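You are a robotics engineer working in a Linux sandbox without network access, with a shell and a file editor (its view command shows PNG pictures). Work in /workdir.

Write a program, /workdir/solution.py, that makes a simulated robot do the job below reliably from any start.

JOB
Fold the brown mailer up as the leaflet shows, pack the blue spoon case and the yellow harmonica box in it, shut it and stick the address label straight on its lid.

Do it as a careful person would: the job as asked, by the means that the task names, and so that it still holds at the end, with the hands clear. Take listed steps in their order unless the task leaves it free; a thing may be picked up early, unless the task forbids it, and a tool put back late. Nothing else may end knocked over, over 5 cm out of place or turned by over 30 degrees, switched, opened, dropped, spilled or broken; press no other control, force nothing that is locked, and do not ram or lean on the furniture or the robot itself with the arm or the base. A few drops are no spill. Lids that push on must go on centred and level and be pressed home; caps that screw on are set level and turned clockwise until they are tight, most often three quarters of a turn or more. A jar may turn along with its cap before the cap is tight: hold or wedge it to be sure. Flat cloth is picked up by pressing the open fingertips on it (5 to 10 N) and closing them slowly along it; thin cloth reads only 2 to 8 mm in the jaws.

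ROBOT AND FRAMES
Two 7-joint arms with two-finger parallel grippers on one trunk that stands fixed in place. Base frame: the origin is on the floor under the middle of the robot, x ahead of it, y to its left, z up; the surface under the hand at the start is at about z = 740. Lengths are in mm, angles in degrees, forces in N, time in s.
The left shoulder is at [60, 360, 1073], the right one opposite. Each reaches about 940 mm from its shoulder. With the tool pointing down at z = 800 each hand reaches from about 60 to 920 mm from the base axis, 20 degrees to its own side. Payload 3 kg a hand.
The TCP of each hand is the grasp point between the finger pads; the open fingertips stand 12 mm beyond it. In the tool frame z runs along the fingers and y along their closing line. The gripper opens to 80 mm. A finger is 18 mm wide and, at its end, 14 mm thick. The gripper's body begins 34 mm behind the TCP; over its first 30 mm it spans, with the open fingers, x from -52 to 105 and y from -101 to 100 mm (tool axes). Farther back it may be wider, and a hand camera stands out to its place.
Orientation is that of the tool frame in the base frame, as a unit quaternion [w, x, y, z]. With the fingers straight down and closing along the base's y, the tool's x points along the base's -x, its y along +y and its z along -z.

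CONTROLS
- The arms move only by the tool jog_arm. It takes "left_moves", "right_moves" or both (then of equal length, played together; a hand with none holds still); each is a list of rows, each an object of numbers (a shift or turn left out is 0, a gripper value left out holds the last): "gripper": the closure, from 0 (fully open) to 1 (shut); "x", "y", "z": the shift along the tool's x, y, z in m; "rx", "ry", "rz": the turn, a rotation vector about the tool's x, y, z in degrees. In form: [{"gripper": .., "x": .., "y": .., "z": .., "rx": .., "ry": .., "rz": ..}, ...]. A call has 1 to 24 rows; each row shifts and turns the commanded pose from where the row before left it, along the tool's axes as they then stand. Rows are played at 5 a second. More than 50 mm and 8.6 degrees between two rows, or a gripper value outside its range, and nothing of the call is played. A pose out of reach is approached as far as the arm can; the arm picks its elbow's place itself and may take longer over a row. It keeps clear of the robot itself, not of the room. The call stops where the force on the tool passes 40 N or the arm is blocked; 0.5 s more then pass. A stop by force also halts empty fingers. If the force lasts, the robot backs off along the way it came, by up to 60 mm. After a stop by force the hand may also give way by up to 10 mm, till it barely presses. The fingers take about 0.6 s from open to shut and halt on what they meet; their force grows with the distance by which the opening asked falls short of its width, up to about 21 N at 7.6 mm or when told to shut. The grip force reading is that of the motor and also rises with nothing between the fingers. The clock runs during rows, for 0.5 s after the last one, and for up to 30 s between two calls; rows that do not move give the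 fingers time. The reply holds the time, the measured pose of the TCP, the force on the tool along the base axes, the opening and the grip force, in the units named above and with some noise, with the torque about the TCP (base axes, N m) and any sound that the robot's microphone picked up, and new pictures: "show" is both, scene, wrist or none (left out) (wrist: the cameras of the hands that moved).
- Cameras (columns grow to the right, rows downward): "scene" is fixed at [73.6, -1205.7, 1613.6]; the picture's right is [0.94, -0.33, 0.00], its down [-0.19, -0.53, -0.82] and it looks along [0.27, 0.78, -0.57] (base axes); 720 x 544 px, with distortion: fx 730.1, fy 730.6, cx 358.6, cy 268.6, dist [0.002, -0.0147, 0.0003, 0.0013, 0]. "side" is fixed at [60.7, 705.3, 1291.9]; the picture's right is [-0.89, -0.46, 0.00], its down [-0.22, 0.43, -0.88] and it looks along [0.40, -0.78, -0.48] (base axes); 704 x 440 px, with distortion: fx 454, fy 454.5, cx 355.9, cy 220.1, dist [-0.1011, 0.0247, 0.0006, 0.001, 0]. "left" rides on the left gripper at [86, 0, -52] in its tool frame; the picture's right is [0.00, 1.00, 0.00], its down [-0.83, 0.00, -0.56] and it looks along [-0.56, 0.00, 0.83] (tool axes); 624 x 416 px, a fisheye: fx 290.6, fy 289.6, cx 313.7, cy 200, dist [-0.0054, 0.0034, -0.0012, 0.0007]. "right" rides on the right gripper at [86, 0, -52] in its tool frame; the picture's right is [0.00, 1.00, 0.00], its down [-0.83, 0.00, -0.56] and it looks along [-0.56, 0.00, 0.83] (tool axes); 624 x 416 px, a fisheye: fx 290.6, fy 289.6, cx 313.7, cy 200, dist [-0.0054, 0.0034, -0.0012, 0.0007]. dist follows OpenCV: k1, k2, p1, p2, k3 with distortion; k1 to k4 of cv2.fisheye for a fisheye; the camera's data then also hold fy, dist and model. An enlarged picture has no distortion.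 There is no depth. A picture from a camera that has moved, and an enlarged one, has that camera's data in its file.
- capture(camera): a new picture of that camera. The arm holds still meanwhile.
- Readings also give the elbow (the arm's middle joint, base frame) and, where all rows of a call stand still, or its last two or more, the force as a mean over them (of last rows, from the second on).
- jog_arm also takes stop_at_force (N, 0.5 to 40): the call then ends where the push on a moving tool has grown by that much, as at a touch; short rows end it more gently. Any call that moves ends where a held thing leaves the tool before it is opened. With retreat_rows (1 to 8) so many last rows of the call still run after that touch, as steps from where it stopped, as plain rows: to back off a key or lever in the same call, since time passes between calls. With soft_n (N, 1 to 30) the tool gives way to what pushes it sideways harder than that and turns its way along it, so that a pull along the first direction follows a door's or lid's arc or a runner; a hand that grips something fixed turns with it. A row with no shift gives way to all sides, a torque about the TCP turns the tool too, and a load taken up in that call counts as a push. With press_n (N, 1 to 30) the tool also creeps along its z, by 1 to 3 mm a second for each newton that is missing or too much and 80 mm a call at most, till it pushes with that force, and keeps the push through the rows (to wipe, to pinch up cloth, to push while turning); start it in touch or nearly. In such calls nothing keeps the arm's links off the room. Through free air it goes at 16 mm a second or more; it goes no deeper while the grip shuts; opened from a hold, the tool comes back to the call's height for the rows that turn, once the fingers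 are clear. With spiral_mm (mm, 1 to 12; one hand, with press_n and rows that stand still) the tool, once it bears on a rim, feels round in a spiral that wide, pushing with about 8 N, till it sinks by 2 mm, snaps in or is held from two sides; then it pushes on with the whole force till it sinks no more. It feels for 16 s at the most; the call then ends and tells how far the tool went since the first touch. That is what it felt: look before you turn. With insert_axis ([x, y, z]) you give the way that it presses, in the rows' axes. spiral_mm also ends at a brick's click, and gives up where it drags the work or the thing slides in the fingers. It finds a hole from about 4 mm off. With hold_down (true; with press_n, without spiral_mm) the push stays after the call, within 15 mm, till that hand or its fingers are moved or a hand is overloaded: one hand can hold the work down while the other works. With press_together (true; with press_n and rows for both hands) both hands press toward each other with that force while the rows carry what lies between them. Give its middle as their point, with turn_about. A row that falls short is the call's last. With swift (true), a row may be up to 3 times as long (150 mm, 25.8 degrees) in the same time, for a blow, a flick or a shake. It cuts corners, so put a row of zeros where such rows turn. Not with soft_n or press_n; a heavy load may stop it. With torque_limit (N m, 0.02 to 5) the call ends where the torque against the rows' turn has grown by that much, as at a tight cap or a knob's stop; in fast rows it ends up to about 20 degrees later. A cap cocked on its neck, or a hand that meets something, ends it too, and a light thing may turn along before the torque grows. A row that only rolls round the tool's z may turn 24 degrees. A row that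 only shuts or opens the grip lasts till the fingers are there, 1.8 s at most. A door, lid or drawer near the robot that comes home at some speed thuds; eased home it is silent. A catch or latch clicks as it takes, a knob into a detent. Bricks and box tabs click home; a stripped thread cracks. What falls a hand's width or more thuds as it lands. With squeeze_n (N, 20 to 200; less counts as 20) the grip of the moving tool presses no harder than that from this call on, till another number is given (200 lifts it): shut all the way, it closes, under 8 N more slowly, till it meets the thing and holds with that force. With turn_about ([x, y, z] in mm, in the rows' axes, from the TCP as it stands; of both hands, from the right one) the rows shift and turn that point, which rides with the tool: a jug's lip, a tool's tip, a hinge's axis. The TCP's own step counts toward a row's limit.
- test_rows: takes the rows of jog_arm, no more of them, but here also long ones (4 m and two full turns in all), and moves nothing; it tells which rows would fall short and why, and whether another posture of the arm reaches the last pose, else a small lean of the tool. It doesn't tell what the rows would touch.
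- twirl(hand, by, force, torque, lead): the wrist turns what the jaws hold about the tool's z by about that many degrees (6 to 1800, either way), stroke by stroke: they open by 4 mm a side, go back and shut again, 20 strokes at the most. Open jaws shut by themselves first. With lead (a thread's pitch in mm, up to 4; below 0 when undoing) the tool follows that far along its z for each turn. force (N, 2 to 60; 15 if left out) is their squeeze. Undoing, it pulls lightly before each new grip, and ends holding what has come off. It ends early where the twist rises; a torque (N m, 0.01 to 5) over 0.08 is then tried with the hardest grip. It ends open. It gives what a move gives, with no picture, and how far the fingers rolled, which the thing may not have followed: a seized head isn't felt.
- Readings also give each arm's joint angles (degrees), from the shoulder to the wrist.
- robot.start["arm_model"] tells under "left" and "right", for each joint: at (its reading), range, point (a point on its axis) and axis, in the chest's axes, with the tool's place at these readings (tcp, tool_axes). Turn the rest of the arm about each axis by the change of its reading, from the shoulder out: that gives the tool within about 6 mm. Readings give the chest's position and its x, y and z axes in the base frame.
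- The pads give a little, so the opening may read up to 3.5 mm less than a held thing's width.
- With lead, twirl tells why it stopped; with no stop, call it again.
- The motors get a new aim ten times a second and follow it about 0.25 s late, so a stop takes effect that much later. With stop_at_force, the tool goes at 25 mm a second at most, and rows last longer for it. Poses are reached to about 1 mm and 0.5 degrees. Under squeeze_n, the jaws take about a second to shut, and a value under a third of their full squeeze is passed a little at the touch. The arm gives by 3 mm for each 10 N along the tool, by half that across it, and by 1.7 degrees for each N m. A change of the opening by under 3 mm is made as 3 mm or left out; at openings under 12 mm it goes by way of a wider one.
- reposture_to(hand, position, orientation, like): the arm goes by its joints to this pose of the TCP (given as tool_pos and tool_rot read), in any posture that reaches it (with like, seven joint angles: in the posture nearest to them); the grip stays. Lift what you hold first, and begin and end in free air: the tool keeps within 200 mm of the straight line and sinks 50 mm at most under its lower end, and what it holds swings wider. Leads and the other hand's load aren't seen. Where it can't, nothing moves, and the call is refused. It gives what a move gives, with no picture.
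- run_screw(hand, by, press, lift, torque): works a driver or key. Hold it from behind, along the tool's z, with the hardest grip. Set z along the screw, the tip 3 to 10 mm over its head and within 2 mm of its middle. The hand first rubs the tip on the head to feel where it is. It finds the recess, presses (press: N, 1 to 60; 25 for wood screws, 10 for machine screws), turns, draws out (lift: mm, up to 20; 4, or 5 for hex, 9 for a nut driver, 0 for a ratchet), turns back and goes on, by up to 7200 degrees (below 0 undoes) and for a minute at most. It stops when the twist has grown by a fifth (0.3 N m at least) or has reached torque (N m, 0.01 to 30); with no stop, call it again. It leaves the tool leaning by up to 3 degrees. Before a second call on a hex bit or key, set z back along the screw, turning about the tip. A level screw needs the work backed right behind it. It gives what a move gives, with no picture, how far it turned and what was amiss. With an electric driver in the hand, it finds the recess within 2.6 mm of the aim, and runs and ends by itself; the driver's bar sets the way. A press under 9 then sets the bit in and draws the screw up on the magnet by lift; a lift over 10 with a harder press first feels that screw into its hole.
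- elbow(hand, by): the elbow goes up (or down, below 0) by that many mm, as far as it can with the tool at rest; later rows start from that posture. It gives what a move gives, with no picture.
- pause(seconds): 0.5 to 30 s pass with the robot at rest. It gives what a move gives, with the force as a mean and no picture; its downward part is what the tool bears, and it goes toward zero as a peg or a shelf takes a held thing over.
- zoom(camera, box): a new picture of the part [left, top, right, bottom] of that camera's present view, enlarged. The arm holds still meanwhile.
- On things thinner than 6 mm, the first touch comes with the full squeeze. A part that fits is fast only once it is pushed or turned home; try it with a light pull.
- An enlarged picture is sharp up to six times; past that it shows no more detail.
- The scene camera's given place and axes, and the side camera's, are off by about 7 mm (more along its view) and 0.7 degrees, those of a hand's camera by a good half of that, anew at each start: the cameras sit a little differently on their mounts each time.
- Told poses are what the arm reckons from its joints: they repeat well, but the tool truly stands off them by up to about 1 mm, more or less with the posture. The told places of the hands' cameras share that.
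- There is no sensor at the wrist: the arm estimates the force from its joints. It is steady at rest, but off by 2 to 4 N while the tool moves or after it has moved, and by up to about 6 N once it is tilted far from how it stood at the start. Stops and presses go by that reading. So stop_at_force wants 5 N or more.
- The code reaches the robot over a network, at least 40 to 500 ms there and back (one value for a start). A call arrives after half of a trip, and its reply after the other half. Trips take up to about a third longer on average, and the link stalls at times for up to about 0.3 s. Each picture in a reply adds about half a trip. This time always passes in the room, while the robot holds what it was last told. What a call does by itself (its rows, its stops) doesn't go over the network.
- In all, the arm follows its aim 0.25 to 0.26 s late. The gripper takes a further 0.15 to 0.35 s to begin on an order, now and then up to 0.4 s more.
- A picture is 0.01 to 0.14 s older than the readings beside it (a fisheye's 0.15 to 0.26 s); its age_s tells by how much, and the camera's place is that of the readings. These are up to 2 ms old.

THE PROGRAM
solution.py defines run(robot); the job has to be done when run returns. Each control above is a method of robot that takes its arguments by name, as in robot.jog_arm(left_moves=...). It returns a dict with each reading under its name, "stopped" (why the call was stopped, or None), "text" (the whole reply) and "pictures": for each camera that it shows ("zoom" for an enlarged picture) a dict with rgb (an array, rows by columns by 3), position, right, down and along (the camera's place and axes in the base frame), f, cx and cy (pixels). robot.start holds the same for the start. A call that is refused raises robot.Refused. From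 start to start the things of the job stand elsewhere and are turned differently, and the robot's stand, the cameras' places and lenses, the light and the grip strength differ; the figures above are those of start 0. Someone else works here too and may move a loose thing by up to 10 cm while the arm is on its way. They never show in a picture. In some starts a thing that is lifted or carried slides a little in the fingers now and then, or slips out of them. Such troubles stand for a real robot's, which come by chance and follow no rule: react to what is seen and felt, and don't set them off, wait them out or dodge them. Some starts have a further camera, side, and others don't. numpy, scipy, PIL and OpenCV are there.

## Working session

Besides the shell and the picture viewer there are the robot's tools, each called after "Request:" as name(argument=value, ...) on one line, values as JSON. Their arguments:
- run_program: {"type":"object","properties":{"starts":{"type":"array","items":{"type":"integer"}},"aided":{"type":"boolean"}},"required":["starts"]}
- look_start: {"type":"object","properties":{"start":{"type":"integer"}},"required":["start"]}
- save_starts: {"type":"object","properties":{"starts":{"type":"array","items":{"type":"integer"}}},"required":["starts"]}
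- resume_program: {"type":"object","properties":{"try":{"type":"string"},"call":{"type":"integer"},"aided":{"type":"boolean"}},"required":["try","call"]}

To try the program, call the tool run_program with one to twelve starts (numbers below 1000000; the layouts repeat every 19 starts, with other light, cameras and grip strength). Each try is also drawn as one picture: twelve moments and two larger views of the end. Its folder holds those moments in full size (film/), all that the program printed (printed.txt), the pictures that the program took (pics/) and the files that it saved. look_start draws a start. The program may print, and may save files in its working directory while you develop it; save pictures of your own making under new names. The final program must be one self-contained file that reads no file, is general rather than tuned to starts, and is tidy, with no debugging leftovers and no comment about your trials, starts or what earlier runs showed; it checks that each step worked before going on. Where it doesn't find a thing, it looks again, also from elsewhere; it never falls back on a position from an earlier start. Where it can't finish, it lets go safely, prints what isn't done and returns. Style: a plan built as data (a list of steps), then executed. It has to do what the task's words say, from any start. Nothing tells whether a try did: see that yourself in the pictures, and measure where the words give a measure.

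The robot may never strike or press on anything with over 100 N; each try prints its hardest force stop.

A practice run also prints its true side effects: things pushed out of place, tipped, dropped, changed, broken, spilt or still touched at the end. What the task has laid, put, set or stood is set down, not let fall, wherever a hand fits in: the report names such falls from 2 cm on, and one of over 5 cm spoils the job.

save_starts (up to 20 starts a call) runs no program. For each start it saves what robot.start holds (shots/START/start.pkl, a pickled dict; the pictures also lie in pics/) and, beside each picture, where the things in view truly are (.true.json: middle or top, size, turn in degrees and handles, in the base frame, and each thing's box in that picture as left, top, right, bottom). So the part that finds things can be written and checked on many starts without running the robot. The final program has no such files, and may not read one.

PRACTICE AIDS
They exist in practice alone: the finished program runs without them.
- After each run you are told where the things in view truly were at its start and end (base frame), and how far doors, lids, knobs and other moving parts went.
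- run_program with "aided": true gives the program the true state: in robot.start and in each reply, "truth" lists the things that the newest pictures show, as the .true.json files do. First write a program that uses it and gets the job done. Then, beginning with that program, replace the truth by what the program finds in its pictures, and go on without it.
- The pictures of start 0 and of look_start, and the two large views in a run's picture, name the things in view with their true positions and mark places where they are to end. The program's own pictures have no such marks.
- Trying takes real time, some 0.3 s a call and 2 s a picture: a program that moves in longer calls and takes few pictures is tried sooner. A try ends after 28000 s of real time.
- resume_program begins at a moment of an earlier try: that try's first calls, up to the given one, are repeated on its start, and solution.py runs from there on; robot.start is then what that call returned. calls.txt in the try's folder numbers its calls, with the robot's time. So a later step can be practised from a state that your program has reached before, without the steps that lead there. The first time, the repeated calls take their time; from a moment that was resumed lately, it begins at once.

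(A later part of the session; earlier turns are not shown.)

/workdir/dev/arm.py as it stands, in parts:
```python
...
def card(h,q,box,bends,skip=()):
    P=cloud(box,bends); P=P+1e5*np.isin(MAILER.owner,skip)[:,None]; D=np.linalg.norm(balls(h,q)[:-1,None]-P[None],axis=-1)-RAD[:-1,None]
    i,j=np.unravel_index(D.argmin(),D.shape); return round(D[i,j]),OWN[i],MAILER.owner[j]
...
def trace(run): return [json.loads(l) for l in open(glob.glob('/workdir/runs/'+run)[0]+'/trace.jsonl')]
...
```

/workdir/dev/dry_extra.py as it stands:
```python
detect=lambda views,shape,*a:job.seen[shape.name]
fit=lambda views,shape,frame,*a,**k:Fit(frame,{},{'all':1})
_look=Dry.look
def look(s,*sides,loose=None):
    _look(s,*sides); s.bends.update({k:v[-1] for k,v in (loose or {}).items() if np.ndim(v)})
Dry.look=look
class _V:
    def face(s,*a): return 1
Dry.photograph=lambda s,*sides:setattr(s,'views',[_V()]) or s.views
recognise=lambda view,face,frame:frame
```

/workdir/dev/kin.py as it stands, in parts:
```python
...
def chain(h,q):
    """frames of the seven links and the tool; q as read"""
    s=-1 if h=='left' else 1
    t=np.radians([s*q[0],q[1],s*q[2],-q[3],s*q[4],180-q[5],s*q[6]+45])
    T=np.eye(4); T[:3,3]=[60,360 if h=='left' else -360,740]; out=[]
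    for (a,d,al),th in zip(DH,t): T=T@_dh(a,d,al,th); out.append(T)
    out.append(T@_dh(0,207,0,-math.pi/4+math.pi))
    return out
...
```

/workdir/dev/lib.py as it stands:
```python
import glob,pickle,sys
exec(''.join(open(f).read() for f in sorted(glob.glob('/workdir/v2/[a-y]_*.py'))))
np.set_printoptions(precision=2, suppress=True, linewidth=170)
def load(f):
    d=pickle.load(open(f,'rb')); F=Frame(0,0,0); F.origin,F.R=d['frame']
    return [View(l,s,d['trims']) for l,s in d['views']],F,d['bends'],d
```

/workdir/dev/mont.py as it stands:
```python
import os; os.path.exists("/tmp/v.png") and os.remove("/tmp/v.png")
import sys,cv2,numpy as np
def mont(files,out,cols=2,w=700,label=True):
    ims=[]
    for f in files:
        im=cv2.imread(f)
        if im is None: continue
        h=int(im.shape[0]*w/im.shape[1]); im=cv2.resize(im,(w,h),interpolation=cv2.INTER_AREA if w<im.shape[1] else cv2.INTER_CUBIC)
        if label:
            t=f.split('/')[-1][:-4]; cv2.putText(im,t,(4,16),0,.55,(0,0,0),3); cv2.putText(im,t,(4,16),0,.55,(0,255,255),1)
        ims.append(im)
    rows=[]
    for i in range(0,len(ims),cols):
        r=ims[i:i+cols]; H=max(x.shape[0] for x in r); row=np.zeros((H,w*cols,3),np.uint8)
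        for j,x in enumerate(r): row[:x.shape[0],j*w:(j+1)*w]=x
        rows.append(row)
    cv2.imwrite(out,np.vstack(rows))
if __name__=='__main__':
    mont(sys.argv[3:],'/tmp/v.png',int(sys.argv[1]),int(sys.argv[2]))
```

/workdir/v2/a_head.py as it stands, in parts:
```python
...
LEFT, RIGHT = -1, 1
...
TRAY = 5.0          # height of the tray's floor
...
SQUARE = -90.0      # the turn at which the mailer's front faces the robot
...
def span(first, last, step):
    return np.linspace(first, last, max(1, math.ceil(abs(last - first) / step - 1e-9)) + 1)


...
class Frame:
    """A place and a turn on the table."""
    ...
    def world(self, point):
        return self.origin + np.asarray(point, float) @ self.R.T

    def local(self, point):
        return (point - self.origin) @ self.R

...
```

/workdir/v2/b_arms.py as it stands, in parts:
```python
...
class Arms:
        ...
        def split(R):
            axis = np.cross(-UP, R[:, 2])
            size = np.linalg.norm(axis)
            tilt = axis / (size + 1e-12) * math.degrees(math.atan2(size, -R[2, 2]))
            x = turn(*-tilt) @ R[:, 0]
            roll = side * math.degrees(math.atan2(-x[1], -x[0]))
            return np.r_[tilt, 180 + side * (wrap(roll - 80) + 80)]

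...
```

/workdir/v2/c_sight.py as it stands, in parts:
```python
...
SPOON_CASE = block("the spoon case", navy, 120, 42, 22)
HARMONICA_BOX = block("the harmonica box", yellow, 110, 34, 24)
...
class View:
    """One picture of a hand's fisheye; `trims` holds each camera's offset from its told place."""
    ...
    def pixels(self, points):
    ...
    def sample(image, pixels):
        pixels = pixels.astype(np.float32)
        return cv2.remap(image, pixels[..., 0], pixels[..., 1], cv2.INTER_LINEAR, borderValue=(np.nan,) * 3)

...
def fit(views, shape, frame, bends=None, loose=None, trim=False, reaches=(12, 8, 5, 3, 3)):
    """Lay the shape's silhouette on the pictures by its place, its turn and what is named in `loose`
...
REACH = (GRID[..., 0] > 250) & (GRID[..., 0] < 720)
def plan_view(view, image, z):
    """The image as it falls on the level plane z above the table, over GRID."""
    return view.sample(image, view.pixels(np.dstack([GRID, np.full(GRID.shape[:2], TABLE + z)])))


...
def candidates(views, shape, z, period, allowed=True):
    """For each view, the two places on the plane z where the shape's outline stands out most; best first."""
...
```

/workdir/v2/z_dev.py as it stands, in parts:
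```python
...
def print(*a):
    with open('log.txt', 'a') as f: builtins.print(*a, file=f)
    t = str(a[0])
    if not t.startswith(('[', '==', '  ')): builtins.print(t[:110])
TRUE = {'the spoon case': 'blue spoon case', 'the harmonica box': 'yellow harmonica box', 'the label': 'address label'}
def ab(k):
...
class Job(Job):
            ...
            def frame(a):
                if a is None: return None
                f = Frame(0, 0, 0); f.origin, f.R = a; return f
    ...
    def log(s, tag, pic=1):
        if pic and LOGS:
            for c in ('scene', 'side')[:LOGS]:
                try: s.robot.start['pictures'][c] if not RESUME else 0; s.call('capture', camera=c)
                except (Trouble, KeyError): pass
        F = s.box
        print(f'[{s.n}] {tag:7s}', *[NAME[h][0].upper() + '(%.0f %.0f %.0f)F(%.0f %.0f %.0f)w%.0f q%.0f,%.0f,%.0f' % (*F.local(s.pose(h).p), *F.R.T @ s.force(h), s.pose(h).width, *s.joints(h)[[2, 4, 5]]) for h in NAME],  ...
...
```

```bash
cd /workdir; for d in runs/089_start* runs/086_start*; do echo -n "${d#runs/}: "; awk '/^== 4 /{f=1} /^== 5 /{exit} f&&/site/{if(!s++) printf "%s%s ", $2,$3} f&&/ under /{ if(!u++){ match($0,/q[-0-9,]*/); printf "%s ", substr($0,RSTART,RLENGTH)}} f&&/leant/{ if(!o){match($0,/up to [0-9]*/); printf "%s; ", substr($0,RSTART,RLENGTH)}} f&&/ over |FAILED/{ if(!o++){ match($0,/box.*/); printf "%s", substr($0,RSTART,RLENGTH)}}' $d/log.txt; echo; done; sed -n 1,200p dev/arm.py | head -90
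```

```text
089_start50: [440.-40.] q50,-102,43 up to 10; up to 9; box(-0 -6 1|-7|0) back=103 lid=7 tuck=-5
089_start51: [424.-60.] q147,-36,-1 box(-1 -16 1|4|0) 
089_start52: [424.-40.] q147,-41,-2 box(-2 1 1|0|0) back=107 lid=8
089_start53: [396.-64.] q146,-38,-1 box(-2 1 1|-0|0) back=106 lid=9
089_start54: [424.-40.] q147,-41,-1 box(-0 2 1|0|0) back=107 lid=8
089_start55: [380.8.] q133,-40,-12 box(-1 2 1|1|0) back=107 lid=8
089_start56: [436.-40.] q55,-103,48 up to 5; box(-2 -11 1|-6|0) back=96 lid=7
089_start62: [428.-64.] q151,-37,1 box(-1 0 1|1|0) lid=8 back=107
089_start65: [408.-80.] q149,-35,1 box(-1 1 1|1|0) lid=8 back=107
089_start68: [440. q18,-78,26 up to 8; up to 9; box(1 -2 1|-5|0) back=104 lid=7 tuck=-6
086_start42: [424.-64.] q-19,-67,7 up to 8; up to 8; box(1 -2 1|-5|0) tuck=-5 lid=7 back=105
086_start43: 
086_start44: [424.-40.] q146,-48,-3 up to 8; up to 9; box(-1 1 1|1|0) back=107 lid=7 tuck=-5
086_start45: [420. q-5,-65,15 up to 11; up to 8; box(1 -3 1|-3|0) tuck=-6 lid=7 back=104
086_start46: 
086_start47: [408. q-14,-57,11 up to 7; up to 7; box(1 -1 1|-2|0) lid=7 back=106 tuck=-6
086_start48: [424.-52.] q58,-104,52 up to 9; up to 10; box(1 -4 1|-7|0) lid=7 tuck=-6 back=104 fron=87
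086_start49: [440. q17,-79,25 up to 10; up to 10; box(3 -4 1|-5|0) back=104 lid=7 tuck=-6
"""offline: sphere model of the arms, a fake robot that plays rows, clearances"""
import sys,json,traceback; sys.path.insert(0,'/workdir/dev')
import kin
exec(open('/workdir/dev/lib.py').read())
np.set_printoptions(precision=0, suppress=True, linewidth=170)
S={2:[(0,0,-60,50),(0,0,-100,60),(80,60,0,52),(80,20,0,52)],3:[(0,0,20,52),(0,0,60,52),(-80,95,0,55),(-80,60,0,52)],
4:[(0,30,0,52),(0,75,0,50),(0,0,-220,55),(0,52,-180,42),(0,80,-140,32),(0,85,-110,32),(0,90,-80,32),(0,92,-50,34),(0,-5,0,48)],
5:[(45,0,0,45),(88,35,0,46),(88,0,0,46),(88,-15,0,46)],6:[(0,0,70,45),(20,40,80,24),(40,20,80,24),(40,60,85,20),(60,40,85,20)],
7:[(0,y,z,r) for y in(-75,-45,-15,15,45,75) for z,r in((-88,28),(-56,22))]+[(88,0,-55,22),(60,0,-82,10),(0,0,-10,22)]}
NM={2:'upper',3:'elbow',4:'fore',5:'l6',6:'l7',7:'hand'}
OWN=[f'{NM[k]}{i}' for k in S for i in range(len(S[k]))]; RAD=np.array([s[3] for k in S for s in S[k]],float)
def balls(h,q):
    F=kin.chain('right',q); return np.concatenate([np.array(S[k],float)[:,:3]@F[k][:3,:3].T+F[k][:3,3] for k in S])*[1,-1 if h=='left' else 1,1]
def gap(ql,qr):
    D=np.linalg.norm(balls('left',ql)[:,None]-balls('right',qr)[None],axis=-1)-RAD[:,None]-RAD[None]
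    i,j=np.unravel_index(D.argmin(),D.shape); return round(D[i,j]),OWN[i],OWN[j]
def cloud(box,bends):
    return np.concatenate(MAILER.loops(box,bends,UP*3000))
def card(h,q,box,bends,skip=()):
    P=cloud(box,bends); P=P+1e5*np.isin(MAILER.owner,skip)[:,None]; D=np.linalg.norm(balls(h,q)[:-1,None]-P[None],axis=-1)-RAD[:-1,None]
    i,j=np.unravel_index(D.argmin(),D.shape); return round(D[i,j]),OWN[i],MAILER.owner[j]
def solve(side,pose,q3=0,q0=None):
    h=NAME[side]; q=np.array(q0 if q0 is not None else [20,0,0,135,0,45,-70],float); q[2]=q3
    for i in range(150):
        J,F=kin.jac(h,q); T=F[-1]; e=np.r_[pose.p-T[:3,3],Rotation.from_matrix(pose.R@T[:3,:3].T).as_rotvec()*200]
        if np.linalg.norm(e)<.05: break
        e*=min(1,30/np.linalg.norm(e)); J[:,2]=0; q+=np.degrees(J.T@np.linalg.solve(J@J.T+4*np.eye(6),e))
    return q
def trace(run): return [json.loads(l) for l in open(glob.glob('/workdir/runs/'+run)[0]+'/trace.jsonl')]
if __name__=='__main__':
    for run in sys.argv[2:]:
        print(run); last=None
        for n,c,w,L,R in trace(run):
            g=gap(L[4],R[4]); w=[x for x in w if x.split(':')[0] not in('move','go','call','run','<module>','travel','press','grip','wait','rise','raise_elbow')]
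            if g[0]<int(sys.argv[1]) and c=='jog_arm': print('  ',n,w[-1:],g,np.array(L[4])[[2,4,5]],np.array(R[4])[[2,4,5]])
```

```bash
cd /workdir; cat dev/dry.py | head -70; cat dev/lib.py | head -30; cat dev/tr.py; grep -n "def \|LIM" dev/kin.py kin.py 2>/dev/null
```

```text
"""dry.py first last [trials] [x y]: play the plan's steps on a fake robot; worst clearances per line"""
import sys; A=sys.argv[1:]; __name__='x'
exec(open('/workdir/dev/arm.py').read())
SRC=''.join(open(f).read() for f in sorted(glob.glob('/workdir/v2/[a-y]_*.py'))).split('\n')
first,last=int(A[0]),int(A[1]); trials=int(A[2]) if len(A)>2 else 2; OFF=np.array([float(a) for a in A[3:5]] or [0,0])
SKIP=('move','go','call','run','<module>','travel','press','grip','wait','rise','raise_elbow','jog_arm','play','note','<genexpr>','<listcomp>')
import os; Q=float(os.environ.get('Q',30)); worst={}; require=lambda *a:None
def swivel(side,pose,q3,q):
    for a in span(q[2],q3,5): q=solve(side,pose,a,q)
    return q
class Fake:
    Refused=KeyError
    def __init__(s,rng):
        s.rng=rng; s.q={'left':np.array([21.6,-2.2,6.3,125.6,.3,56.6,27.8]),'right':np.array([1.4,-31.4,4.6,149.3,2.7,62.1,4.1])}
        s.T={h:kin.fk(h,q) for h,q in s.q.items()}; s.w=dict(left=80,right=80); s.on=False; s.start=s.reply()
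    def reply(s):
        r=dict(stopped=None,text='',time=0)
        for h,(p,R) in s.T.items():
            x,y,z,w=Rotation.from_matrix(R).as_quat(); r.update({h+'_tool_pos':p,h+'_tool_rot':[w,x,y,z],h+'_width':s.w[h],h+'_contact_force':[0,0,0],h+'_joint angles':s.q[h],h+'_grasp_force':0})
        return r
    def note(s,where):
        if not s.on: return
        g=gap(s.q['left'],s.q['right']); key=(s.step,where)
        if g[0]<worst.get(key,(999,))[0]: worst[key]=(*g,*(np.round(q[[2,4,5]]).astype(int).tolist() for q in s.q.values()))
    def jog_arm(s,**a):
        where=[(t.lineno,t.name) for t in traceback.extract_stack() if t.name not in SKIP and t.filename=='<string>'][-1]
        rows={h:a[h+'_moves'] for h in s.q if h+'_moves' in a}
        for i in range(len(next(iter(rows.values())))):
            for h,rr in rows.items():
                r=rr[i]; p,R=s.T[h]; s.T[h]=p+R@[r['x'],r['y'],r['z']]*1000,R@turn(r['rx'],r['ry'],r['rz'])
                if 'gripper' in r: s.w[h]=80*(1-r['gripper'])
                if s.on:
                    s.q[h],e=kin.ik(h,s.q[h],*s.T[h],n=12)
                    if e>3: worst[(s.step,where,'reach')]=(-round(e),h,np.round(s.q[h]).tolist())
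            s.note(where)
        return s.reply()
    def elbow(s,hand,by): return s.reply()
    def pause(s,seconds): return s.reply()
class Dry(Job):
    def raise_elbow(s,side):
        r=s.robot
        if r.on and not 0<r.q[NAME[side]][2]<50: r.q[NAME[side]]=swivel(side,s.aim[side],np.clip(r.q[NAME[side]][2],0,35),r.q[NAME[side]])
    def untwist(s,side,goal):
        r=s.robot
        if r.on: r.q[NAME[side]]=solve(side,s.aim[side],Q+r.rng.uniform(-8,8))
    def photograph(s,*sides): return []
    def look(s,*sides,loose=None,**k):
        sides=sides or [side for side in NAME if not s.holds[side]]; s.rise({side:watching(s.box,side) for side in sides})
    def shows(s,*a,**k): return True
    def site(s,patches,x,y): return Frame(x+OFF[0],y+OFF[1],SQUARE)
    def route(s,goal): return [s.box.toward(goal,p) for p in (.25,.5,.75,1)]
    def press(s,poses,n): s.move({k:[p] for k,p in poses.items()})
exec(open('/workdir/dev/dry_extra.py').read())
for t in range(trials):
    r=Fake(np.random.default_rng(t)); job=Dry(r); job.box=Frame(425+OFF[0],-40+OFF[1],SQUARE); job.bends={k:0 for k in MAILER.panels}
    job.seen={SPOON_CASE.name:Frame(450,380,-100,TRAY),HARMONICA_BOX.name:Frame(450,290,-100,TRAY),LABEL.name:Frame(480,-450,-90,FEEDER)}
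    for n,step in enumerate(PLAN[:last+1]):
        if n==0: continue
        if n==first:
            r.on=True
            for side in NAME: r.q[NAME[side]]=solve(side,job.aim[side],Q)
        r.step=n; step.action(job,*step.arguments)
if os.environ.get('S'):
    best={}
    for k,v in sorted(worst.items()):
        if not str(v[1]).startswith('hand') or not str(v[2]).startswith('hand'): best[k[0]]=min(best.get(k[0],999),v[0])
    print(Q,best,[k[:2] for k in worst if len(k)>2])
else:
  for k,v in sorted(worst.items()):
    if v[0]<float(os.environ.get('T',35)): print(k[0],k[1][1],SRC[k[1][0]-1].strip()[:50],'|',*v)
import glob,pickle,sys
exec(''.join(open(f).read() for f in sorted(glob.glob('/workdir/v2/[a-y]_*.py'))))
np.set_printoptions(precision=2, suppress=True, linewidth=170)
def load(f):
    d=pickle.load(open(f,'rb')); F=Frame(0,0,0); F.origin,F.R=d['frame']
    return [View(l,s,d['trims']) for l,s in d['views']],F,d['bends'],d
import sys,json,glob,numpy as np
np.set_printoptions(precision=0,suppress=True,linewidth=200)
d=glob.glob('/workdir/runs/'+sys.argv[1])[0]; a,b=int(sys.argv[2]),int(sys.argv[3]); H=sys.argv[4] if len(sys.argv)>4 else 'LR'
for l in open(d+'/trace.jsonl'):
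    n,c,w,L,R=json.loads(l)
    if a<=n<=b and c not in('capture',):
        print(n,c[:3],[x for x in w if x.split(':')[0] not in('move','go','call','run','<module>')][-1],*[f'{k}{np.array(X[0]).round().astype(int)} F{np.array(X[2]).round().astype(int)} w{X[3]:.0f} q{np.array(X[4]).round().astype(int)}'.replace('  ',' ').replace('  ',' ').replace('[ ','[') for k,X in (('L',L),('R',R)) if k in H])
dev/kin.py:6:def _dh(a,d,al,th):
dev/kin.py:11:def chain(h,q):
dev/kin.py:19:def fk(h,q):
dev/kin.py:21:def jac(h,q):
dev/kin.py:26:def ik(h,q,P,R,rest=None,n=30,k=.1):
```

```bash
cd /workdir; cat dev/kin.py; python3 dev/tr.py 089_start56 95 105 L; python3 dev/tr.py 089_start52 92 106 L | head -14; cat > /tmp/a.py <<'E'
__name__='x'
exec(open('/workdir/dev/arm.py').read())
for run in sorted(glob.glob('/workdir/runs/089_*')+glob.glob('/workdir/runs/086_*')):
    T=trace(run.split('/')[-1]); c=[t for t in T if any('raise_back' in w for w in t[2]) and t[1]=='pause']
    if not c: continue
    t=c[0]; q=np.array(t[3][4]); p=np.array(t[3][0])
    box=Frame(p[0]+9,p[1]-45,SQUARE)
    F=kin.chain('right',q); w=F[4][:3,3]*[1,-1,1]; e=F[3][:3,3]*[1,-1,1]
    print(run[-11:],q,card('left',q,box,dict(back=107,lid=8),skip=['front']),'wrist',box.local(w),'elbow',e)
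E
python3 /tmp/a.py
```

```text
import sys; sys.path.insert(0,'/workdir/dev')
from base import *
import pickle
MODEL=pickle.load(open('/workdir/shots/6/start.pkl','rb'))['arm_model']
LO,HI=np.array(MODEL['left']['range']).T
def _dh(a,d,al,th):
    ca,sa,ct,st=math.cos(al),math.sin(al),math.cos(th),math.sin(th)
    return np.array([[ct,-st,0,a],[st*ca,ct*ca,-sa,-d*sa],[st*sa,ct*sa,ca,d*ca],[0,0,0,1]])
H=math.pi/2
DH=[(0,333,0),(0,0,-H),(0,316,H),(82.5,0,H),(-82.5,384,-H),(0,0,H),(88,0,H)]
def chain(h,q):
    """frames of the seven links and the tool; q as read"""
    s=-1 if h=='left' else 1
    t=np.radians([s*q[0],q[1],s*q[2],-q[3],s*q[4],180-q[5],s*q[6]+45])
    T=np.eye(4); T[:3,3]=[60,360 if h=='left' else -360,740]; out=[]
    for (a,d,al),th in zip(DH,t): T=T@_dh(a,d,al,th); out.append(T)
    out.append(T@_dh(0,207,0,-math.pi/4+math.pi))
    return out
def fk(h,q):
    T=chain(h,q)[-1]; return T[:3,3],T[:3,:3]
def jac(h,q):
    F=chain(h,q); p=F[-1][:3,3]; s=-1 if h=='left' else 1
    sg=[s,1,s,-1,s,-1,s]
    J=np.array([np.r_[np.cross(g*T[:3,2],p-T[:3,3]),g*T[:3,2]*200] for T,g in zip(F,sg)]).T
    return J,F
def ik(h,q,P,R,rest=None,n=30,k=.1):
    q=np.array(q,float)
    for i in range(n):
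        J,F=jac(h,q); T=F[-1]
        e=np.r_[P-T[:3,3],Rot.from_matrix(R@T[:3,:3].T).as_rotvec()*200]
        if np.linalg.norm(e)<.02 and rest is None: break
        e*=min(1,60/(np.linalg.norm(e)+1e-9))
        free=np.ones(7)
        for _ in range(3):
            Jf=J*free; Ji=Jf.T@np.linalg.inv(Jf@Jf.T+4*np.eye(6))
            dq=np.degrees(Ji@e)
            if rest is not None and i<n-6: dq+=(np.eye(7)-Ji@Jf)@(free*(rest-q))*k
            bad=((q+dq<LO)|(q+dq>HI))&(free>0)
            if not bad.any(): break
            free[bad]=0
        q=np.clip(q+dq,LO,HI)
    p,Rr=fk(h,q)
    return q,np.linalg.norm(P-p)+np.linalg.norm(Rot.from_matrix(R@Rr.T).as_rotvec())*200
if __name__=='__main__':
    st=pickle.load(open('/workdir/shots/6/start.pkl','rb'))
    for h in HANDS:
        q=MODEL[h]['at']; p,R=fk(h,q); print(p,st[h+'_tool_pos'],R,quat(st[h+'_tool_rot']),chain(h,q)[3][:3,3],st[h+'_elbow'])
95 jog release:843 L[405 162 882] F[-1 -1 -2] w40 q[0 -5 31 158 30 24 -86]
96 jog travel:255 L[437 5 781] F[-1 1 -1] w70 q[8 32 32 131 -88 28 117]
97 jog press:276 L[428 6 761] F[-2 1 0] w70 q[-14 49 55 131 -102 47 118]
98 jog press:280 L[427 5 758] F[0 1 6] w70 q[-13 49 54 131 -102 47 119]
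99 jog press:280 L[427 5 758] F[-1 1 12] w70 q[-14 50 55 131 -103 48 119]
100 jog press:280 L[427 5 758] F[0 2 15] w70 q[-14 50 55 131 -103 48 118]
101 jog raise_back:903 L[427 5 758] F[0 3 15] w70 q[-14 50 55 131 -103 48 118]
103 jog raise_back:905 L[427 5 758] F[0 3 14] w70 q[-14 50 55 131 -103 48 118]
104 jog raise_back:905 L[426 5 758] F[-2 2 0] w70 q[-14 50 55 131 -103 48 118]
92 jog press:280 L[360 29 787] F[0 1 0] w3 q[22 21 22 150 -4 3 -43]
93 jog press:280 L[360 29 787] F[1 1 0] w3 q[22 21 22 150 -4 3 -43]
94 jog press:280 L[360 29 787] F[0 0 0] w3 q[22 21 22 150 -4 3 -43]
96 jog crease_back:873 L[473 33 884] F[-3 4 -1] w3 q[-7 45 39 99 11 86 -54]
97 pau wait:159 L[473 33 884] F[-3 3 -1] w3 q[-7 45 39 99 11 86 -54]
99 jog crease_back:876 L[415 30 862] F[1 1 1] w3 q[-8 27 43 126 12 56 -59]
100 jog crease_back:877 L[415 30 862] F[2 0 0] w3 q[-8 27 43 126 12 56 -59]
101 jog crease_back:878 L[415 30 862] F[1 0 0] w3 q[-8 27 43 126 12 56 -59]
102 jog crease_back:879 L[360 28 788] F[-1 -1 0] w3 q[20 21 23 150 -7 4 -41]
103 jog travel:255 L[359 28 788] F[0 -1 1] w3 q[20 21 23 150 -7 4 -41]
104 pau wait:159 L[360 28 788] F[0 -1 1] w3 q[20 21 23 150 -7 4 -41]
106 jog grip:185 L[360 28 788] F[0 -1 1] w40 q[20 21 23 150 -7 4 -41]
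086_start42 [ 63.  33. -19. 131. -67.   6. 113.] (2, 'l60', np.str_('tuck')) wrist [-126.  -54.  222.] elbow [ 192.  162. 1297.]
086_start44 [-102.  -35.  146.  137.  -48.   -3.   99.] (12, 'l60', np.str_('tuck')) wrist [-132.  -74.  215.] elbow [ 155.  137. 1292.]
086_start45 [ 54.  34.  -5. 126. -65.  15. 112.] (2, 'l60', np.str_('tuck')) wrist [-128.  -55.  222.] elbow [ 211.  168. 1290.]
086_start47 [ 64.  34. -15. 128. -58.  11. 108.] (3, 'l60', np.str_('tuck')) wrist [-130.  -59.  219.] elbow [ 183.  150. 1291.]
086_start48 [ -15.   54.   58.  131. -105.   52.  118.] (-3, 'l60', np.str_('tuck')) wrist [-123.  -46.  225.] elbow [ 350.  364. 1223.]
086_start49 [ 31.  36.  16. 122. -79.  24. 115.] (0, 'l60', np.str_('tuck')) wrist [-126.  -50.  223.] elbow [ 264.  212. 1280.]
089_start50 [ -10.   47.   50.  130. -102.   43.  118.] (-3, 'l60', np.str_('tuck')) wrist [-124.  -46.  224.] elbow [ 333.  344. 1252.]
089_start51 [-100.  -36.  147.  137.  -36.   -1.   91.] (13, 'l63', np.str_('tuck')) wrist [-133.  -86.  210.] elbow [ 145.  131. 1290.]
089_start52 [-102.  -35.  147.  137.  -41.   -2.   95.] (12, 'l63', np.str_('tuck')) wrist [-131.  -81.  212.] elbow [ 153.  136. 1291.]
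089_start53 [-96. -35. 146. 138. -38.  -1.  95.] (11, 'l63', np.str_('tuck')) wrist [-133.  -77.  213.] elbow [ 133.  130. 1293.]
089_start54 [-102.  -36.  147.  136.  -41.   -1.   95.] (13, 'l63', np.str_('tuck')) wrist [-131.  -82.  211.] elbow [ 155.  135. 1290.]
089_start55 [-86. -36. 133. 150. -39. -12.  96.] (12, 'l63', np.str_('tuck')) wrist [-132.  -78.  213.] elbow [ 105.  124. 1295.]
089_start56 [ 18.  14.  30. 161.  36.   3. -99.] (-33, 'l70', np.str_('lid')) wrist [-96. -83. 254.] elbow [ 186.  276. 1362.]
089_start62 [-104.  -36.  151.  134.  -37.    1.   91.] (12, 'l63', np.str_('tuck')) wrist [-131.  -85.  210.] elbow [ 160.  134. 1287.]
089_start65 [-99. -36. 149. 135. -35.   1.  92.] (13, 'l63', np.str_('tuck')) wrist [-133.  -84.  210.] elbow [ 141.  128. 1288.]
089_start68 [ 29.  37.  18. 122. -79.  25. 115.] (-1, 'l60', np.str_('tuck')) wrist [-126.  -50.  224.] elbow [ 267.  214. 1280.]
```

```bash
cd /workdir; echo '### 52'; grep -v shows runs/089_start52/log.txt | awk '/^== 12 /{f=1} f' | cut -c1-200 | head -12; echo '### 50'; grep -v shows runs/089_start50/log.txt | awk '/^== 9 /{f=1} /^== 10 /{f=0} /^== 15 /{f=1} f' | cut -c1-210 | head -42
```

```text
### 52
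== 12 pack the spoon case (call 309, 510 s) 
[313] look    sup 0.72 moved(0 -0|0.0) tuck~59 | box(-1 1 1|-0|0) 
  TEXT[318] left hand out of reach, approached as far as the arm can: row 7 (row 7: the arm would meet the other arm; short by 33.0 mm and 4.0 degrees)
pack the spoon case: an arm fell short of its pose
   at ['pack:1143', 'pick:1118', 'find:673']
[319] FAILED  L(32 48 218)F(-0 -0 1)w80 q28,-11,50 R(102 -44 77)F(1 -2 9)w0 q26,92,25 box(-1 1 1|-0|0) 
[326] look    sup 0.71 moved(0 -0|0.0) | box(-1 1 1|-0|0) 
[330] look    sup 0.71 moved(0 0|0.0) | box(-1 1 1|-0|0) 
  TEXT[334] left hand out of reach, approached as far as the arm can: row 7 (row 7: the arm would meet the other arm; short by 33.0 mm and 4.0 degrees)
pack the spoon case: an arm fell short of its pose
   at ['pack:1143', 'pick:1118', 'find:673']
[335] FAILED  L(31 48 220)F(0 -0 0)w80 q27,-10,49 R(100 -44 77)F(0 -2 12)w0 q30,90,25 box(-1 1 1|-0|0) 
### 50
== 9 lay the lid back (call 232, 398 s) 
      site [468.   0.] blocked 0
      via [523.7 -77.6] -91 [495.8 -38.8] [468.   0.] cost 39 instead of 39
  TEXT[234] stopped in row 3 (right hand): the force on the tool passed its limit at 40 N (the readings are from after the stop); the commanded pose is now the measured one
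lay the lid back: a hand cannot rise
   at ['lay_lid_back:1063', 'carry:855', 'look:599']
[235] FAILED  L(-29 27 123)F(-2 -0 1)w66 q-16,10,33 R(72 -62 54)F(-0 -1 -2)w3 q25,20,1 box(3 7 11|-3|3) lid=-2
[245] look    sup 0.58 moved(4 6|-4.1) lid~-5 tuck~5 | box(0 2 1|0|0) 
      site [468.   0.] blocked 0
[249] pinch   L(-144 4 242)F(-0 -1 0)w80 q26,3,46 R(77 -64 48)F(1 -1 -0)w3 q22,0,4 box(0 -0 2|0|0) 
      via [474.3  -3.7] -94 [471.2  -1.8] [468.   0.] cost 9 instead of 9
[253] look    sup 0.56 moved(-1 -2|-0.5) | box(1 2 2|0|0) 
[258] tuck    L(-51 75 221)F(3 -1 3)w3 q27,2,42 R(78 -62 48)F(-1 0 -1)w3 q23,-1,5 box(1 2 2|0|0) 
[261] back    L(-52 179 51)F(-0 3 2)w3 q18,-11,30 R(78 -62 47)F(1 -5 2)w3 q24,-1,5 box(2 1 1|0|0) lid=-111 tuck=114
== 15 crease the tuck flap (call 360, 584 s) 
[367] look    sup 0.55 moved(-2 -2|-0.3) lid~-66 tuck~55 | box(1 0 1|-0|0) 
[376] tuck    L(-100 -44 77)F(-0 -1 8)w0 q20,92,28 R(53 176 148)F(1 2 2)w3 q30,-15,37 box(1 0 1|-0|0) tuck=68
[379] 100     L(-99 -44 76)F(1 0 7)w0 q20,92,28 R(53 10 201)F(0 1 0)w3 q7,-125,36 box(1 0 2|-0|0) lid=9 tuck=50
[387] look    sup 0.74 moved(-1 0|-0.0) lid~-20 | box(2 0 1|-0|0) lid=-20 tuck=56
== 16 shut the lid (call 387, 621 s) 
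[392] 44      L(-98 -44 76)F(-0 1 7)w0 q20,92,28 R(12 -16 149)F(2 1 4)w80 q30,12,65 box(2 0 1|-0|0) lid=43 tuck=52
[394] folded  L(-99 -44 76)F(-2 2 8)w0 q20,92,28 R(11 -11 133)F(-1 -5 3)w47 q28,4,39 box(2 0 1|-0|0) lid=47 tuck=109
[399] stop    L(-30 82 47)F(-1 5 1)w80 q12,8,77 R(11 -23 119)F(0 -3 3)w47 q24,-6,26 box(2 3 1|-0|0) lid=56 tuck=105
[401] 75      L(-30 82 46)F(-1 4 1)w80 q12,8,77 R(11 -37 85)F(0 -4 1)w44 q-17,-64,5 box(1 3 1|-0|0) lid=75 tuck=111
[404] sprung  L(-29 79 45)F(1 -2 2)w80 q12,8,77 R(11 -35 94)F(0 -1 -1)w0 q26,-11,21 box(0 -2 1|-0|0) lid=87 tuck=92
[407] pressed L(-29 79 45)F(1 -2 2)w80 q12,8,77 R(10 -36 71)F(-0 -3 2)w0 q23,-14,19 box(0 -2 1|-0|0) lid=92 tuck=88
[413] look    sup 0.62 moved(-1 -1|0.5) lid~53 tuck~91 | box(1 -1 1|-1|0) 
shut the lid: the lid has sprung open
   at ['shut:1254', 'require:41']
[414] FAILED  L(-139 20 242)F(0 -0 -0)w80 q24,4,46 R(141 22 241)F(-0 -1 0)w80 q25,4,46 box(1 -1 1|-1|0) 
[420] look    sup 0.64 moved(0 -0|0.0) lid~90 | box(0 -1 1|-1|0) 
[428] 44      L(-101 -44 77)F(1 -1 10)w0 q21,92,27 R(12 -31 133)F(0 0 0)w80 q29,10,51 box(0 -1 1|-1|0) 
[430] folded  L(-101 -44 77)F(0 -1 10)w0 q21,92,27 R(12 -21 119)F(-0 -1 0)w46 q23,-5,25 box(0 -1 1|-1|0) 
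[435] stop    L(-31 80 46)F(1 -1 0)w80 q14,7,77 R(12 -21 119)F(0 -1 0)w46 q23,-5,25 box(0 -1 1|-1|0) 
[437] 75      L(-31 80 45)F(1 -1 0)w80 q14,7,77 R(11 -35 86)F(-0 0 1)w42 q-17,-63,5 box(0 -1 1|-1|0) 
[440] sprung  L(-31 80 45)F(1 -1 1)w80 q14,7,77 R(11 -35 94)F(-0 1 -1)w0 q24,-12,21 box(0 -1 1|-1|0) 
[443] pressed L(-31 80 45)F(1 -1 1)w80 q14,7,77 R(11 -35 71)F(-1 -1 1)w0 q22,-15,19 box(0 -1 1|-1|0) 
[449] look    sup 0.62 moved(-0 0|-0.1) lid~54 | box(1 -1 1|-0|0) 
shut the lid: the lid has sprung open
   at ['shut:1254', 'require:41']
[450] FAILED  L(-139 19 242)F(1 -1 1)w80 q23,4,46 R(139 21 243)F(1 -0 -1)w80 q23,3,46 box(1 -1 1|-0|0) 
[456] look    sup 0.61 moved(0 -0|0.0) | box(1 -1 1|-0|0) 
```

```bash
cd /workdir; head -14 runs/089_start52/log.txt | cut -c1-160; for d in runs/089_start*; do grep -h "the spoon case \(off\|NOT\)\|harmonica box \(off\|NOT\)\|the label \(off\|NOT\)" $d/log.txt | head -3 | awk '{printf "%s ", $0} END {print ""}' | sed 's/tilt [0-9None]*//g; s/the //g'; done; python3 dev/mont.py 2 1100 runs/089_start50/fit413l.jpg runs/089_start50/fit413r.jpg
```

```text
== 0 survey the table (call 0, 0 s) 
      the mailer at [414.1 -92.5 740. ] supports 0.85 0.86 0.09 0.10
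[15] look    sup 0.88 moved(3 -1|-0.2) | box(-1 1 1|-1|0) 
      trims [-1.1  2.5  4.2  0.1 -0.4  0.2] [  1.4   5.8 -10.1  -0.1   0.3  -0.5]
      the spoon case at [ 617.1 -675.1  745. ] supports 0.72 0.47 0.75 0.74
[15] the spoon case off (-144.9 1045.4 11.0|-36.2) tilt 0
      the harmonica box at [395.  297.8 745. ] supports 0.89 0.93 0.52 0.57
[15] the harmonica box off (-0.6 -0.8 12.0|-0.3) tilt 0
      the label at [ 371.5 -424.2  815. ] supports 1.00 1.00 1.00 1.00
[15] the label off (1.2 0.4 0.0|-0.4) tilt 0
== 1 lay the blank square (call 15, 18 s) 
      site [424. -40.] blocked 0
[21] look    sup 0.86 moved(-0 -0|0.1) | box(-1 1 1|-1|0) 
      via [414.8 -95.9] -60 [449.6 -73.5] [424. -40.] cost 42 instead of 72
[13] spoon case off (2.9 -0.8 11.0|0.9)  [13] harmonica box off (2.3 0.7 12.0|-1.5)  [13] label off (1.9 0.7 0.0|-0.1)  
[14] spoon case off (1.6 -0.1 11.0|0.1)  [14] harmonica box off (-0.6 1.9 12.0|0.0)  [14] label off (0.8 -3.8 0.0|2.2)  
[15] spoon case off (-144.9 1045.4 11.0|-36.2)  [15] harmonica box off (-0.6 -0.8 12.0|-0.3)  [15] label off (1.2 0.4 0.0|-0.4)  
[15] spoon case off (-3.0 1.1 11.0|-0.0)  [15] harmonica box off (-350.1 -125.3 12.0|81.9)  [15] label off (3.7 1.5 0.0|0.0)  
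[14] spoon case off (-6.8 1.3 11.0|1.0)  [14] harmonica box off (413.1 772.6 12.0|86.0)  [14] label off (-1.4 -1.6 0.0|-0.1)  
[15] spoon case off (-3.7 -8.9 11.0|-3.7)  [15] harmonica box off (0.7 -3.8 12.0|0.0)  [15] label off (0.1 0.1 0.0|-0.0)  
[15] spoon case off (1.0 0.4 11.0|-0.6)  [15] harmonica box off (1.6 0.7 12.0|0.2)  [15] label off (1.4 0.7 0.0|0.1)  
[15] spoon case off (282.8 -1054.9 11.0|23.8)  [15] harmonica box off (-0.3 -0.5 12.0|-0.1)  [15] label off (-0.2 0.8 0.0|1.0)  
[15] spoon case NOT FOUND [15] harmonica box off (0.0 0.9 12.0|-0.3)  [15] label off (1.6 -0.4 0.0|0.2)  
[15] spoon case off (-9.4 2.8 11.0|0.7)  [15] harmonica box off (-3.4 1.0 12.0|-0.3)  [15] label off (0.9 2.0 0.0|-0.3)  
```

View /tmp/v.png

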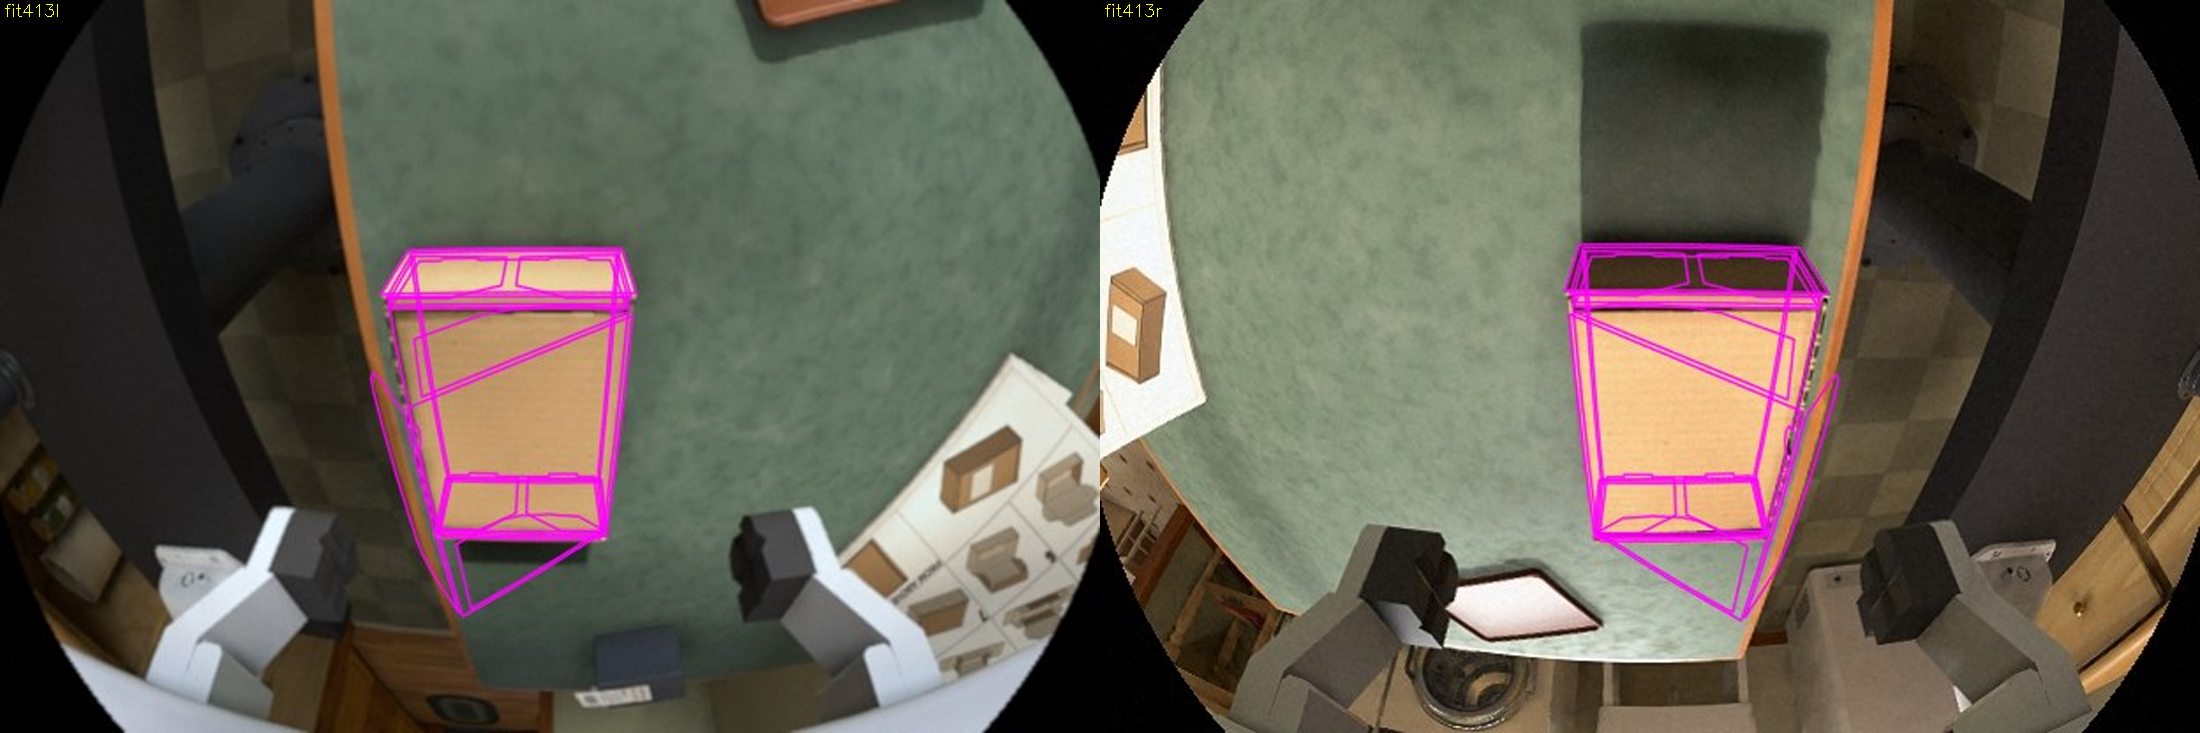

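```bash
cd /workdir; ls runs/089_start53/pics | head -14; cat runs/089_start53/pics/$(ls runs/089_start53/pics | grep json | grep -v true | sed -n 6p) | head -c 700; echo; cat dev/bench.py | head -30; ls runs/089_start53 | head -30 | tr '\n' ' '
```

```text
000_left.json
000_left.png
000_right.json
000_right.png
000_scene.json
000_scene.png
000_side.json
000_side.png
003_left.json
003_left.png
004_right.json
004_right.png
011_left.json
011_left.png
{"position": [413.1, -240.8, 1194.5], "right": [0.0039, 1.0, -0.0034], "down": [0.9432, -0.0024, 0.3322], "along": [0.3322, -0.0045, -0.9432], "f": 290.6, "cx": 313.7, "cy": 200.0, "fy": 289.6, "dist": [-0.0054, 0.0034, -0.0012, 0.0007], "model": "fisheye", "age_s": 0.223}
"""bench.py variant...: refit saved looks from the true place plus an offset"""
import sys; A=sys.argv[1:]; __name__='x'
exec(open('/workdir/dev/lib.py').read())
np.set_printoptions(precision=1,suppress=True,linewidth=170)
KEY={k:'brown mailer '+k.replace('wall','outer wall').replace('top','wall top').replace('inner','inner wall').replace('wing','lid wing').replace('tuck','tuck flap') for k in MAILER.panels}
KEY.update(front='brown mailer front wall',back='brown mailer back wall')
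def cases(pat):
    for f in sorted(glob.glob(pat)):
        d=pickle.load(open(f,'rb')); n=int(f[-7:-4]); t=d['truth'].get('brown mailer')
        if d.get('shape')!='the mailer' or not t or t['n']<n-1 or t['tilt']>1: continue
        b=dict(d['bends'])
        if any(abs(d['truth'][KEY[k]]['now']-b.get(k,0))>14 for k in MAILER.panels if KEY[k] in d['truth'] and d['truth'][KEY[k]]['n']>=n-1): continue
        for k in ('back','lid'):
            if KEY[k] in d['truth']: b[k]=round(d['truth'][KEY[k]]['now'])
        stage='flat' if b['front']<30 else 'front' if b['back']<40 else 'back' if b['right wall']<45 and b['back']<80 else 'side' if b['lid']>-20 and b['lid']<30 else 'open' if b['lid']<0 else 'shut'
        yield f,d,Frame(*t['centre'][:2],t['yaw']),b,stage
def variant(name):
    def tinted(self,shape):
        if name=='old': image=np.clip(self.rgb@np.float32(shape.tint[:3]),0,shape.tint[3])
        else:
            c,cap=map(float,name.split(',')); image=np.clip(self.rgb@np.float32(shape.tint[:3])/(self.rgb[...,1]+c)*(150+c),0,cap)
        return cv2.morphologyEx(image,cv2.MORPH_CLOSE,np.ones((7,7),np.uint8))
    if name!='now': View.tinted=tinted
if A:
  C=list(cases('/workdir/runs/0[78]*/fit*.pkl')); C=[c for i,c in enumerate(C) if c[4] in('side','open','shut') or i%4==0]
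  for name in A:
    variant(name); rng=np.random.default_rng(0); R={}
    for f,d,T,b,stage in C:
        views=[View(l,s,d['trims']) for l,s in d['views']]
        r=fit(views,MAILER,T.at(*rng.normal(0,3,2),0,rng.normal()),b,{'back':8,'lid':3} if stage in('front','back') else {'lid':8,'tuck':12} if stage=='open' else {'lid':3} if stage=='side' else {})
calls.txt film film.png fit015.pkl fit015l.jpg fit015r.jpg fit022.pkl fit022l.jpg fit022r.jpg fit036.pkl fit036l.jpg fit036r.jpg fit067.pkl fit067l.jpg fit067r.jpg fit076.pkl fit076r.jpg fit093.pkl fit093r.jpg fit117.pkl fit117l.jpg fit117r.jpg fit126.pkl fit126r.jpg fit142.pkl fit142r.jpg fit153.pkl fit153l.jpg fit168.pkl fit168l.jpg 
```

```bash
cd /workdir; cat > dev/goods.py <<'E'
"""all candidate detections of the goods in survey views, with their inner colour against the table's"""
import sys,json,re; A=sys.argv[1:]
exec(open('/workdir/dev/lib.py').read())
from PIL import Image
from multiprocessing import Pool
TRUE={'the spoon case': 'blue spoon case', 'the harmonica box': 'yellow harmonica box'}
def survey_views(run):
    f=sorted(glob.glob(run+'/fit*.pkl'))[0]; d=pickle.load(open(f,'rb')); n=int(f[-7:-4]); V=[]
    for p in sorted(glob.glob(run+'/pics/*_[lr]*.png')):
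        k=int(p.split('/')[-1][:3])
        if 0<k<=n+1:
            lens=json.load(open(p[:-4]+'.json')); lens['rgb']=np.array(Image.open(p).convert('RGB')); V.append(View(lens,LEFT if 'left' in p else RIGHT,d['trims']))
    return V,d
def one(run):
    V,d=survey_views(run); clear=np.array(Image.open(run+'/map.png'))[::-1,::-1].T>0; out=[]
    for shape in (SPOON_CASE,HARMONICA_BOX):
        t=d['truth'].get(TRUE[shape.name])
        for start,view in candidates(V,shape,TRAY,180,~clear&REACH)[:4]:
            r=fit([view],shape,start,reaches=(8,5,3,3))
            if r.support['all']<.5: continue
            u,v=np.meshgrid(span(-45,45,5),span(-10,10,5)); px=view.pixels(r.frame.world(np.dstack([u,v,0*u+shape.height])))
            c=np.nanmedian(view.sample(view.rgb,px).reshape(-1,3),0)
            top=plan_view(view,view.rgb,0)[clear]; tb=np.nanmedian(top,0)
            err=np.linalg.norm(r.frame.origin[:2]-t['centre'][:2]) if t else -1
            out.append((run[-11:],shape.name[4:9],err<25,round(r.support['all'],2),r.frame.origin[:2].round(),c.round(),tb.round()))
    return out
runs=[r for r in sorted(glob.glob('/workdir/runs/08[3-9]*')) if glob.glob(r+'/map.png')]
R=sum(Pool(8).map(one,runs),[]); pickle.dump(R,open('/tmp/goods.pkl','wb'))
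for name in('spoon','harmo'):
    for ok in (True,False):
        S=[r for r in R if r[1]==name and r[2]==ok]; C=np.array([np.log((r[5]+4)/(r[6]+4)) for r in S]); D=np.array([np.log((r[5]+4)) for r in S])
        print(name,ok,len(S))
        if ok:
            for lab,X in(('rel',C),('abs',D)): print('  ',lab,'r/g',np.percentile(X[:,0]-X[:,1],[0,5,50,95,100]),'b/g',np.percentile(X[:,2]-X[:,1],[0,5,50,95,100]),'g',np.percentile(X[:,1],[0,50,100]))
        else:
            for r,c in list(zip(S,C))[:22]: print('    ',r[0],r[3],r[4],r[5],'%.2f %.2f %.2f'%(c[0]-c[1],c[2]-c[1],c[1]))
E
nproc; time python3 dev/goods.py 2>&1 | grep -v Warn
```

```text
2
spoon True 61
   rel r/g [-0.21 -0.12  0.02  0.08  0.1 ] b/g [0.2  0.25 0.61 0.82 0.86] g [-0.75 -0.34  0.54]
   abs r/g [-0.25 -0.23 -0.07  0.03  0.06] b/g [0.02 0.09 0.42 0.61 0.66] g [3.85 4.62 5.53]
spoon False 12
     083_start40 0.87 [ 656. -730.] [32. 55. 87.] -0.31 0.53 -0.90
     083_start41 0.67 [ 598. -617.] [65. 70. 77.] -0.00 0.29 -0.18
     084_start40 0.87 [ 656. -730.] [32. 55. 87.] -0.31 0.53 -0.90
     085_start38 0.84 [ 691. -808.] [41. 65. 93.] -0.32 0.57 -0.69
     085_start41 0.67 [ 659. -692.] [33. 53. 77.] -0.35 0.53 -0.89
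     086_start43 0.89 [ 629. -723.] [28. 47. 71.] -0.39 0.62 -0.68
     086_start45 0.91 [ 657. -727.] [25. 42. 64.] -0.35 0.57 -1.10
     086_start46 0.95 [ 684. -777.] [27. 43. 62.] -0.31 0.55 -0.91
     086_start48 0.72 [ 668. -717.] [34. 55. 80.] -0.35 0.55 -0.81
     089_start51 0.53 [ 620. -736.] [ 64.  87. 120.] -0.20 0.52 -0.38
     089_start52 0.73 [ 694. -716.] [38. 62. 87.] -0.38 0.52 -0.90
     089_start62 0.74 [ 631. -733.] [31. 49. 68.] -0.31 0.52 -0.76
harmo True 88
   rel r/g [-0.04  0.05  0.22  0.37  0.39] b/g [-1.12 -1.07 -0.45  0.09  0.14] g [0.08 0.48 0.77]
   abs r/g [-0.02  0.01  0.13  0.29  0.32] b/g [-1.34 -1.31 -0.64 -0.1  -0.01] g [4.74 5.38 5.56]
harmo False 18
     083_start41 0.55 [ 326. -494.] [243. 225. 203.] 0.02 0.15 0.46
     083_start41 0.68 [ 356. -508.] [246. 246. 239.] 0.09 0.15 0.55
     084_start41 0.54 [ 326. -494.] [250. 239. 216.] -0.01 0.16 0.45
     084_start41 0.69 [ 355. -474.] [246. 238. 226.] 0.05 0.14 0.51
     085_start41 0.53 [ 326. -494.] [251. 239. 216.] -0.01 0.15 0.46
     085_start41 0.68 [ 355. -474.] [245. 237. 225.] 0.05 0.14 0.51
     086_start44 0.77 [ 470. -460.] [210. 200. 191.] 0.13 0.09 0.48
     086_start44 0.91 [ 471. -502.] [233. 226. 215.] 0.11 0.11 0.51
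     089_start50 0.53 [ 568. -514.] [214. 194. 175.] 0.15 0.05 0.26
     089_start50 0.77 [ 585. -528.] [181. 168. 154.] 0.13 0.09 0.08
     089_start51 0.71 [ 407. -557.] [243. 238. 223.] 0.12 0.14 0.60
     089_start53 0.62 [ 421. -640.] [220. 204. 182.] 0.02 0.12 0.27
     089_start53 0.73 [ 254. -395.] [253. 253. 245.] 0.03 0.23 0.89
     089_start54 0.7 [ 375. -544.] [246. 229. 210.] 0.15 0.09 0.80
     089_start54 0.7 [506. 307.] [240. 244. 247.] 0.04 0.22 0.53
     089_start56 0.6 [ 580. -390.] [218. 201. 181.] 0.13 0.13 0.06
     089_start56 0.52 [ 575. -467.] [219. 205. 187.] 0.13 0.12 0.14
     089_start68 0.74 [ 308. -377.] [248. 241. 228.] 0.06 0.19 0.87
real	0m19.987s
user	0m38.275s
sys	0m0.866s
```

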